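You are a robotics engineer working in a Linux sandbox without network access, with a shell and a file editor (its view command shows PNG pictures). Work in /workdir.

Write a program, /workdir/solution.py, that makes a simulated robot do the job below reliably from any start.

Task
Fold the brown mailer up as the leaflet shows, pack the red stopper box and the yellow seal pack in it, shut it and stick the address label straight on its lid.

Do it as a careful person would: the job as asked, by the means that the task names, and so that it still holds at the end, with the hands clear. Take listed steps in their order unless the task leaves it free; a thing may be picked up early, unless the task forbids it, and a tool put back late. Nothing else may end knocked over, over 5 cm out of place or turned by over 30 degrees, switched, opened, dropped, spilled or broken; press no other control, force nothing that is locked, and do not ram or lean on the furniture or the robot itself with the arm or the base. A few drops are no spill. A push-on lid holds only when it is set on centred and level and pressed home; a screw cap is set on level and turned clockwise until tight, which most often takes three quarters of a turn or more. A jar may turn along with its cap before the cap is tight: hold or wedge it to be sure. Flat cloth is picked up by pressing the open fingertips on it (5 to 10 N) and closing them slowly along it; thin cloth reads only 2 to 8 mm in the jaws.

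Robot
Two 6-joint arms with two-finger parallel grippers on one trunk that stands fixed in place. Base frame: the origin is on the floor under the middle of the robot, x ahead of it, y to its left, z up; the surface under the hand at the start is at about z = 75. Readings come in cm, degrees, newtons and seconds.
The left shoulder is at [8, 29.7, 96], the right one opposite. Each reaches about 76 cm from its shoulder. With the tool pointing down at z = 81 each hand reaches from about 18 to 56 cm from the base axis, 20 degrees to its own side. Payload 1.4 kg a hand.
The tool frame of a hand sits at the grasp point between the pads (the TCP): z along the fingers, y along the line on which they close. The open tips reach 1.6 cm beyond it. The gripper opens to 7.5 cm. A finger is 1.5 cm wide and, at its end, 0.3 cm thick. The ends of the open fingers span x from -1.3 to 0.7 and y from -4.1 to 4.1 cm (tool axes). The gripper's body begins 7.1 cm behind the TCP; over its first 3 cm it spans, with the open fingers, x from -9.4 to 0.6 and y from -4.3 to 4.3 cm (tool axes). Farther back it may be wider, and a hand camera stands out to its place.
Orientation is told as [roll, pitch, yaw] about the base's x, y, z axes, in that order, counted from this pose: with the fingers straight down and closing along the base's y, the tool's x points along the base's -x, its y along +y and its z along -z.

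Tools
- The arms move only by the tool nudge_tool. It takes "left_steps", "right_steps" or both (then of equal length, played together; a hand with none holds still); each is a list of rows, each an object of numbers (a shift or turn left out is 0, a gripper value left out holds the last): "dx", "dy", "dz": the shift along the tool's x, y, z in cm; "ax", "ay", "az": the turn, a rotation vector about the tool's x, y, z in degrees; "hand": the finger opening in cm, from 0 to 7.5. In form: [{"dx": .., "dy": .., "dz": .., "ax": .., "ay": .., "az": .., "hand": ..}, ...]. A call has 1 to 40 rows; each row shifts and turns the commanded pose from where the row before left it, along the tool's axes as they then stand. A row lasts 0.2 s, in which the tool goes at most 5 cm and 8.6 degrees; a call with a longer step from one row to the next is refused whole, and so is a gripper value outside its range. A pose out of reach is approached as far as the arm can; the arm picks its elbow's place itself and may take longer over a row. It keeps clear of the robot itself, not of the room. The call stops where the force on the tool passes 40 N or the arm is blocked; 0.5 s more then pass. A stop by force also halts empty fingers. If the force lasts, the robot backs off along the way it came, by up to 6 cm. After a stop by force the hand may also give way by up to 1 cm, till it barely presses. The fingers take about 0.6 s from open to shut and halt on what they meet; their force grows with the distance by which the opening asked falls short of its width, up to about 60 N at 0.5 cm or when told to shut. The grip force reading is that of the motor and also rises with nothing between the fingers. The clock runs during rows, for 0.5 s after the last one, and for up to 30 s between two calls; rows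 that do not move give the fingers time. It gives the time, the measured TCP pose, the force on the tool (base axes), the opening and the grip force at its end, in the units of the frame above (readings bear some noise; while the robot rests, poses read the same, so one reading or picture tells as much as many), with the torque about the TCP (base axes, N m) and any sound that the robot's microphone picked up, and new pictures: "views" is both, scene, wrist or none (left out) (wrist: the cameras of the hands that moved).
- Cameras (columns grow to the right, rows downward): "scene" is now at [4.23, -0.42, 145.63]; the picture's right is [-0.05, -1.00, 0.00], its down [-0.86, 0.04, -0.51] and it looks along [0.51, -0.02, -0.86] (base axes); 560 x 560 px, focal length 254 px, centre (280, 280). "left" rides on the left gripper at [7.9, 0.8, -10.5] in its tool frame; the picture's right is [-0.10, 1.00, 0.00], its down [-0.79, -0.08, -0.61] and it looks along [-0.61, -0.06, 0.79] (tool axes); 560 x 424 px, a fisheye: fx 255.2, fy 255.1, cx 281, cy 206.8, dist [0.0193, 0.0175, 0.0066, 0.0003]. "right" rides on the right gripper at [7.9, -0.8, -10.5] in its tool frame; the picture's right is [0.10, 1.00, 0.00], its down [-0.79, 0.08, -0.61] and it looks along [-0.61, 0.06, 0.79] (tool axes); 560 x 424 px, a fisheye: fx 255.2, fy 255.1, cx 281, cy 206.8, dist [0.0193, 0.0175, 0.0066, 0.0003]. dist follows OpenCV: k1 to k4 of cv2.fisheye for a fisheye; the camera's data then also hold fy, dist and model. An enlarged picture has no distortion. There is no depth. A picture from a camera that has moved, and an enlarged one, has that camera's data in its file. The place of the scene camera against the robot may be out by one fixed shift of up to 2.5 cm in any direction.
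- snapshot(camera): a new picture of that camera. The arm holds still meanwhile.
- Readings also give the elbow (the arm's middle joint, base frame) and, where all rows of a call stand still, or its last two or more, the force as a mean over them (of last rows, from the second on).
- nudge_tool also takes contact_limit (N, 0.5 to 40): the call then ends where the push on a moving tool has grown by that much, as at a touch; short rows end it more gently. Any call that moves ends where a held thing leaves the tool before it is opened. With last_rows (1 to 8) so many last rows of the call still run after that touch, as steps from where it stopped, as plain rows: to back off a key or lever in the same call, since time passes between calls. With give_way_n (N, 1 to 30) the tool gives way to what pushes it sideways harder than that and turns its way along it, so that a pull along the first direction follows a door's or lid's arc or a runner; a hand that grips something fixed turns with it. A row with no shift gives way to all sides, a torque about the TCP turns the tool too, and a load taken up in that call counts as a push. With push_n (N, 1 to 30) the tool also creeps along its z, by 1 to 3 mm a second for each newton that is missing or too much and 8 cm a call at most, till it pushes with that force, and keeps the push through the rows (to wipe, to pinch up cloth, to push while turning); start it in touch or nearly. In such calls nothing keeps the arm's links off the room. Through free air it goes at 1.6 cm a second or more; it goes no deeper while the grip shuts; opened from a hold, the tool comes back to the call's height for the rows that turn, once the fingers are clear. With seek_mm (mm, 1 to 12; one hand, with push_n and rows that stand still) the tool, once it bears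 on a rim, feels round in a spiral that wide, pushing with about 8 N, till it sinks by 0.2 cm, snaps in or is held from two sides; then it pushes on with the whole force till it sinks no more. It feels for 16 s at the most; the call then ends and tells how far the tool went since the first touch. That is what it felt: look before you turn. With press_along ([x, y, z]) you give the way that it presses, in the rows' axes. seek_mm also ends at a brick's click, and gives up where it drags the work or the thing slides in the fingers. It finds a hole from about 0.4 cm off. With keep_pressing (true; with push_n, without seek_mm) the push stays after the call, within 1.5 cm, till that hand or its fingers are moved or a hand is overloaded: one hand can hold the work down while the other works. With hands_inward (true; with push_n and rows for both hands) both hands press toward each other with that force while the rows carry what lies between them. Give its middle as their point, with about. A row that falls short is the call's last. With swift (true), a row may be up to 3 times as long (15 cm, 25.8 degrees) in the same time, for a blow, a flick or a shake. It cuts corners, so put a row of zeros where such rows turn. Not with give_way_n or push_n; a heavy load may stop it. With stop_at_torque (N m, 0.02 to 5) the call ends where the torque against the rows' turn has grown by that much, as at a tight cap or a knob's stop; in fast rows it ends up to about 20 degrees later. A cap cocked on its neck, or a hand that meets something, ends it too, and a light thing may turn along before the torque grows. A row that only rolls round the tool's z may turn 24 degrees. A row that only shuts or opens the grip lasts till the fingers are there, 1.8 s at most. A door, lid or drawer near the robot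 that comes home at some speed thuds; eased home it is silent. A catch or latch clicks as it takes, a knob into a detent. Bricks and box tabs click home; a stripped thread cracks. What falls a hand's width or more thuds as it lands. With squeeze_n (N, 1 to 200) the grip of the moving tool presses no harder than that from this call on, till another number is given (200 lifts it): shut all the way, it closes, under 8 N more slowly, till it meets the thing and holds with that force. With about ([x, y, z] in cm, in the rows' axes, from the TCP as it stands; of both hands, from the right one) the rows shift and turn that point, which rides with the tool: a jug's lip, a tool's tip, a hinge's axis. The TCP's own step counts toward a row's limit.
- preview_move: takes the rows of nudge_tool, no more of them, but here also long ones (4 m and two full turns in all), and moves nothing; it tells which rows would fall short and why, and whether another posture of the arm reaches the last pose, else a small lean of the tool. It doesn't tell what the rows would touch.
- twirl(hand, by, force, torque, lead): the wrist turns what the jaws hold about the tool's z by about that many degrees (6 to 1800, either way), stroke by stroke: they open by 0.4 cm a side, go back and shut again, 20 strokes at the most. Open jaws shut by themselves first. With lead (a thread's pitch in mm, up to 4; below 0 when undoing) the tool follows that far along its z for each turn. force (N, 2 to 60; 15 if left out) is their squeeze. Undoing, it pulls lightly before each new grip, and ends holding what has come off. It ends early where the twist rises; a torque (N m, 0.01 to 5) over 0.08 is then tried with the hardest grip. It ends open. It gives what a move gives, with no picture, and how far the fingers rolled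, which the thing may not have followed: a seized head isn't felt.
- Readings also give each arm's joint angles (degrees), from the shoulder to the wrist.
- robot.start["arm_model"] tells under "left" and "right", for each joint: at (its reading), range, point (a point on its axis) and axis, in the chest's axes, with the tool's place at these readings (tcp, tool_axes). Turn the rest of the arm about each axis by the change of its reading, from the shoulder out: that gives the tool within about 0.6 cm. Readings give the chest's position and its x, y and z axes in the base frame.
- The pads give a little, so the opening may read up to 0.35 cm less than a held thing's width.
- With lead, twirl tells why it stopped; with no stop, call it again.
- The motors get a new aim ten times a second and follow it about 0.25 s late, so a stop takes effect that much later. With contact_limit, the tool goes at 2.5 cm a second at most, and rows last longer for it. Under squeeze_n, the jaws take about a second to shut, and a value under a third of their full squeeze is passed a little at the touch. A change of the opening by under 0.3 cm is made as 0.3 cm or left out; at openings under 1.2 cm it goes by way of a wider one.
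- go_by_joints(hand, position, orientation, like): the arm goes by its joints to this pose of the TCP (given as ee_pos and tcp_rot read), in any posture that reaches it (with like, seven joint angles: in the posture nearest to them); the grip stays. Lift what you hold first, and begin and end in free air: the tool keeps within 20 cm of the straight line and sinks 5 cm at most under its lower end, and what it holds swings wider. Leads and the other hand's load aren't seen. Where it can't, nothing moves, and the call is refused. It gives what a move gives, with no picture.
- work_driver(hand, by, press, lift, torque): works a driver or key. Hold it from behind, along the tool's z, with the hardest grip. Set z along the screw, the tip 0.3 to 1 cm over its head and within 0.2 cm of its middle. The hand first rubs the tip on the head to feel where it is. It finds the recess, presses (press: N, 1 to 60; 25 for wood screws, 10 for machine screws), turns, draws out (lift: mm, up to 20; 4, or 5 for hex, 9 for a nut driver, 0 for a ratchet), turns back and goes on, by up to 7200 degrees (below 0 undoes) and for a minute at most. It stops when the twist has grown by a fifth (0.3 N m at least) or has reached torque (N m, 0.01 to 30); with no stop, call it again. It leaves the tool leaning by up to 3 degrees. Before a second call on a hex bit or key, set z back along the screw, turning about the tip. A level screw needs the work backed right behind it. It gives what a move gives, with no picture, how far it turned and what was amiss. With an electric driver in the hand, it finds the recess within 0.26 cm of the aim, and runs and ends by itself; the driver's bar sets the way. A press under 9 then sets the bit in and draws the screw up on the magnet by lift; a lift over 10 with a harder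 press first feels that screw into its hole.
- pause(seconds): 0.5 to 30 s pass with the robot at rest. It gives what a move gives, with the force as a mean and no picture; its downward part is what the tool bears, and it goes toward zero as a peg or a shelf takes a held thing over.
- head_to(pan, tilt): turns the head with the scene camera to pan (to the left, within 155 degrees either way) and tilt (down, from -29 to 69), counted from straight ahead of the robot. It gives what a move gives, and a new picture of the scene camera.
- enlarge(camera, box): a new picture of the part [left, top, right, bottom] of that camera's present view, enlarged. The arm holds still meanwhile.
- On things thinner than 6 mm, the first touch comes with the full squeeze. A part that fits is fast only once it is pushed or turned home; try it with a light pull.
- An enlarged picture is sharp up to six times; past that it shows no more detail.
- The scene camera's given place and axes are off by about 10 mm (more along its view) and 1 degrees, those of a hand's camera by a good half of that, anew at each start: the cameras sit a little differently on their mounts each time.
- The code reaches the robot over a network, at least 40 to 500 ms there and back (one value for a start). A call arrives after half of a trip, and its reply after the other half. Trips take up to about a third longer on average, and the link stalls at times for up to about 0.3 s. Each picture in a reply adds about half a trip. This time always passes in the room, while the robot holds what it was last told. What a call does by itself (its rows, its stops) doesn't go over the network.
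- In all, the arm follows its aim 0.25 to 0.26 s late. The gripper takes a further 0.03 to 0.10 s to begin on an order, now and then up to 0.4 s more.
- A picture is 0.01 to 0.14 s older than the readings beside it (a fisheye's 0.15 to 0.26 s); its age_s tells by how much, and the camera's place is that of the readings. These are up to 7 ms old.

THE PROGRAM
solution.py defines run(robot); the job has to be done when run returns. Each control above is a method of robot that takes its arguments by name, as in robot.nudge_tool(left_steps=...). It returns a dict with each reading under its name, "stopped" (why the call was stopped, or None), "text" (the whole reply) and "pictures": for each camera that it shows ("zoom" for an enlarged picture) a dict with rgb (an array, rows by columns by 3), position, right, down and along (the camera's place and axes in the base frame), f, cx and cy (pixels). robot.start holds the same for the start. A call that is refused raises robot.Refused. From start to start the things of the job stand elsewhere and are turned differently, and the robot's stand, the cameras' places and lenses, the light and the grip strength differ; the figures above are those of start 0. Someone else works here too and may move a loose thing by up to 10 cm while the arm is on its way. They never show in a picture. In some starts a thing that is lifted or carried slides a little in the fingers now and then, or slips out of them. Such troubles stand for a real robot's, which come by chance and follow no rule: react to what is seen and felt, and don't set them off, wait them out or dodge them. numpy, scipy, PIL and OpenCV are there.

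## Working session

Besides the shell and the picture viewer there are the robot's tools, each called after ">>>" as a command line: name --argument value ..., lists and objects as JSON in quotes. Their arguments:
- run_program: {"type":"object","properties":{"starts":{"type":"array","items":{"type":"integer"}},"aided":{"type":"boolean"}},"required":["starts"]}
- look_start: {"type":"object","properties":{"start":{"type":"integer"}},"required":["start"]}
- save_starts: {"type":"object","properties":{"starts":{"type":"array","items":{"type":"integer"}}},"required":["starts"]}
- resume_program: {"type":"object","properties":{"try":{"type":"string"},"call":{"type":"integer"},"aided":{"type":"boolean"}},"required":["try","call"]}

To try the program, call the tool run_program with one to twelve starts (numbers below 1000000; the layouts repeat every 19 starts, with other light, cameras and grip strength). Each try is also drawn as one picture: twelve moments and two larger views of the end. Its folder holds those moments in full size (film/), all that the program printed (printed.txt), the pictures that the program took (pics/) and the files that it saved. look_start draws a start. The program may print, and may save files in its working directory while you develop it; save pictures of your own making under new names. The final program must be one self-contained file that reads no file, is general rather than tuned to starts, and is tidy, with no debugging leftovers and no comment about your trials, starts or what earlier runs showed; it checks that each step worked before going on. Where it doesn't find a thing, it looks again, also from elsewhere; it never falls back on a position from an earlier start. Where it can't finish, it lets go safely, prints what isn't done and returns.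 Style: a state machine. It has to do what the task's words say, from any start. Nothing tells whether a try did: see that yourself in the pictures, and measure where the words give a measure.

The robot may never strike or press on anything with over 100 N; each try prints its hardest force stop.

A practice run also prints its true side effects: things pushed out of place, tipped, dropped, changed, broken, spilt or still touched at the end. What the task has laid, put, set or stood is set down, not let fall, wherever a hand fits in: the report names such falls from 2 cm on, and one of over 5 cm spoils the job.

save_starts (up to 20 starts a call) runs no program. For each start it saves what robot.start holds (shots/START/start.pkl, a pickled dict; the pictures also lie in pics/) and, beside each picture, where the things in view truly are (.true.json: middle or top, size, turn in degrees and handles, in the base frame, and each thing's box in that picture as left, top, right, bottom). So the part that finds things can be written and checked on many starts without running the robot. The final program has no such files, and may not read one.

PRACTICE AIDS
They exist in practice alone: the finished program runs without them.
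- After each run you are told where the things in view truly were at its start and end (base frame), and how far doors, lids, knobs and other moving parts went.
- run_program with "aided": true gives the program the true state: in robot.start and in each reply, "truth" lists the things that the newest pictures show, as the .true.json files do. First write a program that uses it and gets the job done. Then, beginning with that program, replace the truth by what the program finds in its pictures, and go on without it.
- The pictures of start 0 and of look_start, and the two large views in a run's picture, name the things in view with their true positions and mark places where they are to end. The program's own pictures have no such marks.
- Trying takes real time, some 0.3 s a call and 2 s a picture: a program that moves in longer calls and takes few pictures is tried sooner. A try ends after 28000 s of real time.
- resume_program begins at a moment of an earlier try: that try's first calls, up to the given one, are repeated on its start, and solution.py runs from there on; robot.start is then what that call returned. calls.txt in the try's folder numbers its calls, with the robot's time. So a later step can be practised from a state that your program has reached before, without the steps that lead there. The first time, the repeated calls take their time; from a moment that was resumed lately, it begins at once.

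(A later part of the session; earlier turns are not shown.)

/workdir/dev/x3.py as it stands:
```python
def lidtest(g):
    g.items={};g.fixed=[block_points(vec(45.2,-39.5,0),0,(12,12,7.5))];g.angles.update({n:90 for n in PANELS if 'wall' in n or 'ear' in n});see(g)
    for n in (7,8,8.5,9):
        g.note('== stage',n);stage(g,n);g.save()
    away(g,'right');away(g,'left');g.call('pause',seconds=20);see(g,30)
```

```bash
cd /workdir/dev; ls -la; wc -l core.py exp0.py f2.py f2_twohand.py x3.py
```

```text
total 1944
drwxr-xr-x 2 agent agent    4096 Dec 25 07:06 .
drwxr-xr-x 7 agent agent    4096 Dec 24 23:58 ..
-rw-r--r-- 1 agent agent 1739762 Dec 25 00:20 blank.png
-rw-r--r-- 1 agent agent   10893 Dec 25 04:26 core.py
-rw-r--r-- 1 agent agent    2595 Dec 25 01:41 dry.py
-rw-r--r-- 1 agent agent     467 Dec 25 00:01 e1.py
-rw-r--r-- 1 agent agent    2052 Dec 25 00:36 e2.py
-rw-r--r-- 1 agent agent    3151 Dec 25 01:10 e3.py
-rw-r--r-- 1 agent agent    1939 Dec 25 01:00 e4.py
-rw-r--r-- 1 agent agent    5212 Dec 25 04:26 exp0.py
-rw-r--r-- 1 agent agent   10290 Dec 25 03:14 f1.py
-rw-r--r-- 1 agent agent   20615 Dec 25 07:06 f2.py
-rw-r--r-- 1 agent agent   20621 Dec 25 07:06 f2_twohand.py
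-rw-r--r-- 1 agent agent    3067 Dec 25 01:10 fitg.py
-rw-r--r-- 1 agent agent    1194 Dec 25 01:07 fitg2.py
-rw-r--r-- 1 agent agent    1135 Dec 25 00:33 fitk.py
-rwxr-xr-x 1 agent agent     104 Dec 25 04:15 flt.sh
-rw-r--r-- 1 agent agent      84 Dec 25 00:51 fp.py
-rw-r--r-- 1 agent agent    7457 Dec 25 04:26 geom.py
-rw-r--r-- 1 agent agent    2535 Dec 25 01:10 guard.py
-rw-r--r-- 1 agent agent     308 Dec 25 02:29 lay.py
-rwxr-xr-x 1 agent agent     236 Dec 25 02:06 lg.sh
-rwxr-xr-x 1 agent agent     985 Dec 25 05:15 ls.sh
-rwxr-xr-x 1 agent agent     578 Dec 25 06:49 mc.sh
-rw-r--r-- 1 agent agent     416 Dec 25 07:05 mcs.py
-rw-r--r-- 1 agent agent    1002 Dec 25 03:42 mk.py
-rw-r--r-- 1 agent agent     900 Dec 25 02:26 mont.py
-rw-r--r-- 1 agent agent     817 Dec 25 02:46 rd.py
-rw-r--r-- 1 agent agent     618 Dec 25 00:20 rect.py
-rwxr-xr-x 1 agent agent     207 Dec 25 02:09 sh.sh
-rw-r--r-- 1 agent agent     180 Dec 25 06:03 sh2.sh
-rw-r--r-- 1 agent agent   13861 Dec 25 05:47 sim.py
-rwxr-xr-x 1 agent agent     178 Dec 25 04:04 t.sh
-rw-r--r-- 1 agent agent     310 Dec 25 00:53 t3.py
-rw-r--r-- 1 agent agent    1919 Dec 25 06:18 t4.py
-rw-r--r-- 1 agent agent     489 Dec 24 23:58 t_kin.py
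-rw-r--r-- 1 agent agent    1118 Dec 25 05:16 tabs.py
-rw-r--r-- 1 agent agent    1376 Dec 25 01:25 top.py
-rw-r--r-- 1 agent agent    1706 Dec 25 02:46 x1.py
-rw-r--r-- 1 agent agent    1875 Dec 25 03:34 x2.py
-rw-r--r-- 1 agent agent     310 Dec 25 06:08 x3.py
  260 core.py
   90 exp0.py
  307 f2.py
  305 f2_twohand.py
    5 x3.py
  967 total
```

```bash
cd /workdir/dev; cat core.py exp0.py
```

```text
import numpy as np
import cv2
from scipy.spatial.transform import Rotation
from scipy.optimize import least_squares
from scipy import ndimage
from scipy.spatial import cKDTree
from scipy.spatial.distance import cdist

SIDE = {"left": 1, "right": -1}
OTHER = {"left": "right", "right": "left"}
DOWN = np.diag([-1.0, 1.0, -1.0])
EX, EY, EZ = np.eye(3)


def vec(*a):
    return np.array(a, float)


def unit(v):
    return np.asarray(v, float) / np.linalg.norm(v)


def turn(axis, degrees):
    return cv2.Rodrigues(np.asarray(axis, float) * np.radians(degrees))[0]


def rotvec(R):
    return Rotation.from_matrix(R).as_rotvec(degrees=True)


def from_rotvec(v):
    return Rotation.from_rotvec(v, degrees=True).as_matrix()


def from_rpy(rpy):
    return Rotation.from_euler("xyz", rpy, degrees=True).as_matrix() @ DOWN


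def to_rpy(R):
    return Rotation.from_matrix(R @ DOWN).as_euler("xyz", degrees=True)


def wrap(a):
    return (a + 180.0) % 360.0 - 180.0


def axes(z, x):
    """Tool axes with the fingers along z and the tool's x as near to x as can be."""
    z = unit(z)
    x = unit(np.asarray(x, float) - z * np.dot(x, z))
    return np.column_stack([x, np.cross(z, x), z])


JOINT_LOW = vec(-148, -88, 2, -88, 2, -118)
JOINT_HIGH = vec(173, 118, 175, 88, 178, 118)


def joints_for(hand, p, R):
    """Joint angles that put the TCP at p with axes R, and the least room (degrees) to a limit."""
    s = SIDE[hand]
    w = p - 16.63 * R[:, 2] - 4.4 * R[:, 0] - vec(6, 30 * s, 96)
    az = np.arctan2(w[1], w[0])
    radial, lateral = vec(np.cos(az), np.sin(az), 0), vec(-np.sin(az), np.cos(az), 0)
    z = R[:, 2]
    q6 = np.arccos(np.clip(-s * z @ lateral, -1, 1))
    pitch = np.arctan2(z @ radial, z[2]) % (2 * np.pi)
    x0 = radial * np.cos(pitch) - EZ * np.sin(pitch)
    q7 = s * np.arctan2(-np.cross(x0, R[:, 0]) @ z, x0 @ R[:, 0])
    r, h = w @ radial - 2 - 7.4 * np.sin(pitch), w[2] - 7.4 * np.cos(pitch)
    upper, fore, bend = 26.4, np.hypot(24.5, 6), np.arctan2(6, 24.5)
    d = np.hypot(r, h)
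    c = (d * d - upper ** 2 - fore ** 2) / (2 * upper * fore)
    elbow = np.arccos(np.clip(c, -1, 1))
    q2 = np.arctan2(r, h) - np.arctan2(fore * np.sin(elbow), upper + fore * np.cos(elbow))
    q4 = elbow + bend
    q = np.degrees([-s * az, q2, q4, pitch - q2 - q4, q6, q7])
    room = min((q - JOINT_LOW).min(), (JOINT_HIGH - q).min(), (upper + fore - d) * 10)
    return q, room


def chain(hand, q):
    """Points on and axes of the six joints, and the TCP's place and axes."""
    s = SIDE[hand]
    steps = (vec(6, 30 * s, 96), vec(2, 0, 0), vec(0, 0, 26.4), vec(-6, 0, 24.5), vec(0, 0, 7.4), vec(0, 0, 0))
    hinges = (-s * EZ, EY, EY, EY, -s * EX, EY)
    p, R, points, dirs = np.zeros(3), np.eye(3), [], []
    for step, hinge, angle in zip(steps, hinges, q):
        p = p + R @ step
        points.append(p)
        dirs.append(R @ hinge)
        R = R @ turn(hinge, angle)
    return np.array(points), np.array(dirs), p + R @ vec(4.4, -16.63 * s, 0), R @ axes(-s * EY, EX)


STIFFNESS = vec(80, 80, 80, 10, 10, 10)


def pushing(hand, p, R, force, point):
    """The pose to ask for, so that the soft arm stands at (p, R) and pushes with force at point."""
    q, _ = joints_for(hand, p, R)
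    points, dirs, p0, R0 = chain(hand, q)
    torque = np.cross(dirs, (point - points) / 100) @ force
    _, _, p1, R1 = chain(hand, q + np.degrees(torque / STIFFNESS))
    return p + p1 - p0, R1 @ R0.T @ R


TABLE = 75.0
CARD = 0.25
TIP = vec(0, 0, 1.6)


def rectangle(u0, u1, v0, v1):
    return [(u0, v0), (u1, v0), (u1, v1), (u0, v1)]


def cut_out():
    """The blank's panels: parent, a point on the crease, its axis and the outline (u to the lid, v to the left)."""
    tuck = [(25.24, 8.25), (29.6, 8.25), (31.15, 7.6), (31.8, 6.05)]
    ear = [(6.45, 9.48), (6.45, 14.75), (6.8, 15.1), (11.4, 15.1), (12.8, 12.65), (13, 9.48)]
    wing = [(13.5, 8.7), (14.1, 10.7), (15.3, 12.2), (16.9, 13.7), (18.6, 14.85), (22.4, 14.85), (24.55, 8.7)]
    panels = {
        "base": (None, (0, 0), EX, rectangle(-6.15, 6.15, -9.83, 9.83)),
        "front wall": ("base", (-6.15, 0), EY, rectangle(-13.15, -6.15, -9.48, 9.48)),
        "back wall": ("base", (6.15, 0), -EY, rectangle(6.15, 13.23, -9.48, 9.48)),
        "lid": ("back wall", (13.23, 0), -EY, rectangle(13.23, 25.24, -8.7, 8.7)),
        "tuck flap": ("lid", (25.24, 0), -EY, tuck + [(u, -v) for u, v in tuck[::-1]]),
    }
    for hand, s in SIDE.items():
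        for name, parent, v0, outline in (
                ("front ear", "front wall", 9.48, [(-u, v) for u, v in ear]),
                ("back ear", "back wall", 9.48, ear),
                ("lid wing", "lid", 8.7, wing),
                ("outer wall", "base", 9.83, rectangle(-6.27, 6.27, 9.83, 16.92)),
                ("wall top", hand + " outer wall", 16.92, rectangle(-5.85, 5.85, 16.92, 17.6)),
                ("inner wall", hand + " wall top", 17.6, [(-5.85, 17.6), (5.85, 17.6), (5.55, 24.35), (-5.55, 24.35)])):
            panels[f"{hand} {name}"] = (parent, (0, s * v0), s * EX, [(u, s * v) for u, v in outline])
    return {name: (parent, vec(*point, 0), axis, np.c_[outline, np.zeros(len(outline))])
            for name, (parent, point, axis, outline) in panels.items()}


PANELS = cut_out()


def fill(outline, step=1.2):
    """Points all over a flat outline."""
    low, high = outline.min(0), outline.max(0)
    grid = [(u, v, 0) for u in np.arange(low[0], high[0], step) for v in np.arange(low[1], high[1], step)]
    shape = outline[:, :2].astype(np.float32)
    inside = [p for p in grid if cv2.pointPolygonTest(shape, (float(p[0]), float(p[1])), False) > 0]
    rim = [np.linspace(a, b, int(np.linalg.norm(b - a) / step) + 2) for a, b in zip(outline, np.roll(outline, -1, 0))]
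    return np.vstack([np.reshape(inside, (-1, 3))] + rim)


FILLED = {name: fill(panel[3]) for name, panel in PANELS.items()}


def placements(origin, M, angles):
    """For each panel, the turn and shift that take it from the flat blank into the room."""
    placed = {"base": (M, origin + M[:, 2] * CARD / 2)}
    for name, (parent, point, axis, _) in list(PANELS.items())[1:]:
        R, t = placed[parent]
        bend = turn(axis, angles.get(name, 0))
        placed[name] = (R @ bend, t + R @ (point - bend @ point))
    return placed


def block_points(centre, yaw, size):
    """Points on the top and the sides of a block that stands on the table."""
    a, b, height = size
    top = fill(np.c_[rectangle(-a / 2, a / 2, -b / 2, b / 2), np.zeros(4)], 1.5)
    rim = top[(np.abs(top[:, 0]) > a / 2 - 0.01) | (np.abs(top[:, 1]) > b / 2 - 0.01)]
    points = np.vstack([top + EZ * height] + [rim + EZ * z for z in np.arange(1, height - 0.5, 1.5)])
    return points @ turn(EZ, yaw).T + vec(*centre[:2], TABLE)


def hand_balls(opening):
    """Balls (x, y, z, radius in tool axes) that cover the fingers, the body and the camera."""
    balls = []
    for s in (1, -1):
        for z, thick in ((1.2, 0.3), (0, 0.6), (-1.5, 0.9), (-3.2, 1.6), (-5, 2.4), (-7, 2.8)):
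            radius = max(0.5, thick / 2)
            for x in np.linspace(0.6 - radius, z - 2.2 + radius, int((2.8 - z) / (1.6 * radius)) + 1):
                balls.append((x, s * (opening + thick) / 2, z, radius))
    balls += [(x, y, -9, 1.9) for x in np.linspace(-7.8, -1, 4) for y in (-2.8, 0, 2.8)]
    balls += [(-4.4, 0, z, 3.3) for z in (-12, -15)]
    balls += [(2, 0, -11, 1), (4, 0, -11, 1), (6, 0, -11, 1), (8.6, 0, -11.3, 2.7)]
    return np.array(balls)


def arm_balls(hand, q, opening):
    """Centres and radii of balls that cover the hand, the wrist and the arm, in this order."""
    points, _, p, R = chain(hand, q)
    balls = hand_balls(opening)
    links = [np.linspace(points[5], points[3], 3), np.linspace(points[3], points[2], 7)[1:],
             np.linspace(points[2], points[1], 7)[1:]]
    centres = np.vstack([p + balls[:, :3] @ R.T] + links)
    return centres, np.r_[balls[:, 3], [3.8] * 3, [3.7] * 12]


def own_room(centres, radii, hand):
    """How far an arm's balls keep from the robot's deck, its shoulder and its own upper arm."""
    moving, size = centres[:-6], radii[:-6]
    dx, dz = moving[:, 0] - 13.5, moving[:, 2] - 84
    deck = np.hypot(np.maximum(dx, 0), np.maximum(dz, 0)) + np.minimum(np.maximum(dx, dz), 0) - size
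    fixed = np.vstack([centres[-6:], vec(6, 30 * SIDE[hand], 88)])
    arm = cdist(moving[:-6], fixed).min(1) - size[:-6] - 3.7
    return min(deck.min() - 2.5, arm.min() - 1)


class Obstacles:
    """What one arm has to keep clear of."""

    def __init__(self, hand, points, other_arm):
        self.hand, self.tree, self.other_arm = hand, cKDTree(points), other_arm

    def room(self, q, opening):
        centres, radii = arm_balls(self.hand, q, opening)
        things = (self.tree.query(centres, distance_upper_bound=12)[0] - radii).min()
        table = (centres[:, 2] - radii).min() - TABLE
        others, sizes = self.other_arm
        arms = (cdist(centres, others) - radii[:, None] - sizes).min() - 1.5
        return min(things, table, arms, own_room(centres, radii, self.hand), 8)

    def route(self, start, goal, opening, want=3.0):
        """Joint angles to pass on the way from start to goal, and by how much the route is too tight."""
        ends = [(q, chain(self.hand, q), self.room(q, opening)) for q in (start, goal)]

        def pinch(a, b, give_up):
            worst = 0
            steps = np.linspace(a, b, int(np.abs(b - a).max() / 4) + 3)
            for q in steps[np.argsort(np.abs(np.linspace(-1, 1, len(steps))))]:
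                need = min([want] + [room - 0.3 + np.abs(q - end).max() / 12 for end, _, room in ends])
                worst = max(worst, need - self.room(q, opening))
                if worst >= give_up:
                    break
            return worst

        best, least = [start, goal], pinch(start, goal, np.inf)
        chance = np.random.default_rng(0)
        for attempt in range(150):
            if least <= 0:
                break
            spread = 4 + attempt / 8
            vias = []
            for _, (_, _, p, R), _ in ends:
                shift = chance.normal(0, spread / 2, 3) + vec(0, SIDE[self.hand] * 0.4, 0.7) * spread
                q, room = joints_for(self.hand, p + shift - R[:, 2] * chance.uniform(0, spread), R)
                if room > 4 and chance.random() < 0.75:
                    vias.append(q)
            if len(vias) < 2 and attempt % 2:
                middle = np.mean([start, goal], 0) + chance.normal(0, 2 * spread, 6)
                vias = [np.clip(middle, JOINT_LOW + 8, JOINT_HIGH - 8)]
            route, worst = [start] + vias + [goal], 0
            for a, b in zip(route, route[1:]):
                worst = max(worst, pinch(a, b, least))
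                if worst >= least:
                    break
            else:
                best, least = route, worst
        return best, least
import pickle,time
class Rig:
    def __init__(s,robot):
        s.skip=0;s.angles={};s.fixed=[];s.robot=robot;s.now=robot.start;s.log=[]
        s.cmd={h:s.pose(h) for h in SIDE}
    def pose(s,h): return np.array(s.now[h+'_ee_pos']),from_rpy(s.now[h+'_tcp_rot'])
    def call(s,name,**k):
        t=time.time()
        r=getattr(s.robot,name)(**k);s.now={**{a:b for a,b in s.now.items() if a.startswith(('left_','right_'))},**r}
        s.log.append((name,k,s.now,dict(s.cmd)))
        for a,b in r.items():
            if any(w in (a+str(b)[:80]).lower() for w in ('click','sound','heard','thud')) and a not in ('text','truth','pictures'): s.note('   !!',len(s.log)+s.skip,a,b);s.heard=b
        return s.now
    def note(s,*a): print(*a,file=open('log.txt','a'))
    def save(s): pickle.dump(s.log,open('log.pkl','wb'))
    def move(s,goals,speed=3.0,spin=7.0,**opt):
        # goals: hand -> list of (p,R,opening)
        m=max(len(g) for g in goals.values());rows={h:[] for h in goals};idx=[]
        for k in range(m):
            n=1
            for h,g in goals.items():
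                if k<len(g):
                    p,R=s.cmd[h];n=max(n,np.linalg.norm(g[k][0]-p)/speed,np.linalg.norm(rotvec(R.T@g[k][1]))/spin)
            n=int(np.ceil(n));idx+=[k]*n
            for h,g in goals.items():
                p,R=s.cmd[h];p1,R1,o=g[k] if k<len(g) else (p,R,None)
                rv=rotvec(R.T@R1)/n
                for i in range(n):
                    d=R.T@(p1-p)/n
                    row=dict(zip(('dx','dy','dz','ax','ay','az'),map(float,np.r_[d,rv])))
                    if o is not None: row['hand']=float(o)
                    rows[h].append(row);R=R@from_rotvec(rv)
                s.cmd[h]=(np.array(p1,float),R1)
        N=len(next(iter(rows.values())))
        for i in range(0,N,40):
            r=s.call('nudge_tool',**{h+'_steps':v[i:i+40] for h,v in rows.items()},**opt)
            short=[v for k,v in r.items() if 'out of reach' in k]
            if r['stopped'] or short:
                s.note('   !! STOPPED',len(s.log)+s.skip,str(r['stopped'])[:70],str(short)[:200])
                for h in goals: s.cmd[h]=s.pose(h)
                if 'left the tool' in str(r['stopped']):
                    k=idx[i+int(r['stopped'].split()[3].strip(':'))-1];return s.move({h:g[k:] or g[-1:] for h,g in goals.items()},speed,spin,**opt)
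                s.stops=getattr(s,'stops',0)+1
                if s.stops>3: raise SystemExit
                break
        for h in goals:
            p,R=s.pose(h)
            s.note(len(s.log)+s.skip,h,'t',r['time'],'at',np.round(p,2),'err',np.round(p-s.cmd[h][0],2),np.round(rotvec(R@s.cmd[h][1].T),1),'F',r[h+'_ft_force'],'o',r[h+'_opening'],'room',round(joints_for(h,p,R)[1]))
        return r
    def zoom(s,p,size,cam='scene'):
        c=s.scene;d=np.array(p)-c['position']
        u=c['cx']+c['f']*(d@c['right'])/(d@c['along']);v=c['cy']+c['f']*(d@c['down'])/(d@c['along'])
        k=size/2*c['f']/(d@c['along'])
        return s.call('enlarge',camera='scene',box=[int(u-k),int(v-k),int(u-k)+int(2*k),int(v-k)+int(2*k)])
    def head(s,pan,tilt): s.scene=s.call('head_to',pan=pan,tilt=tilt)['pictures']['scene']
    def jpath(s,h,p,R,o=None,start=None):
        p0,R0=start or s.cmd[h]
        q0,_=joints_for(h,p0,R0);q1,room=joints_for(h,p,R)
        if room<1: s.note('NOT REACHABLE',h,p,np.round(q1))
        k=OTHER[h];P=placements(*s.box,s.angles);pts=[FILLED[n]@R_.T+t for n,(R_,t) in P.items()]+s.fixed
        O=Obstacles(h,np.vstack(pts),arm_balls(k,joints_for(k,*s.pose(k))[0],s.now[k+'_opening']))
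        t=time.time();route,bad=O.route(q0,q1,s.now[h+'_opening'] if o is None else o);W=[]
        if bad>0 or len(route)>2: s.note('   route',len(route),round(bad,1),round(time.time()-t,1))
        for q0,q1 in zip(route,route[1:]):
            n=max(1,int(np.abs(q1-q0).max()/5))
            while True:
                out=[chain(h,q0+(q1-q0)*k/n)[2:] for k in range(n+1)]
                if all(np.linalg.norm(a[0]-b[0])<2.9 and np.linalg.norm(rotvec(a[1].T@b[1]))<6.9 for a,b in zip(out,out[1:])): break
                n+=1
            W+=[(a,b,o) for a,b in out[1:]]
        return W[:-1]+[(np.array(p,float),R,o)]
    def truth(s):
        out=[]
        for t in s.now.get('truth',[]):
            n=t['name'].replace('brown mailer','').strip()
            if n=='address label' and not s.fixed: s.fixed=[block_points(vec(*t['centre'])+turn(EZ,t['yaw']+90)@EX*4.2,t['yaw'],(12,12,7.5))]
            if 'now' in t:
                s.angles[n]=t['now']
                if abs(t['now'])>0.5: out.append('%s %.0f'%(n,t['now']))
            elif n=='': out.append('M %s %s %s'%(t['centre'],t['yaw'],t['tilt']))
        s.note('   T',len(s.log)+s.skip,'; '.join(out))
TIP=vec(0,0,1.6)
def at(tip,R,o=None,off=TIP): return (np.array(tip,float)-R@off,R,o)
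def push(h,tip,R,F,o=None,off=TIP):
    p,R=pushing(h,np.array(tip,float)-R@off,R,np.array(F,float),np.array(tip,float));return p,R,o
def frame(g):
    th={t['name'].replace('brown mailer','').strip():t for t in g.now['truth']}
    m=th[''];a=m['yaw']+90
    return vec(*m['centre'][:2],75.0),turn(EZ,a)
def best(h,p,Rs): return max(Rs,key=lambda R:joints_for(h,p-R@TIP,R)[1])
```

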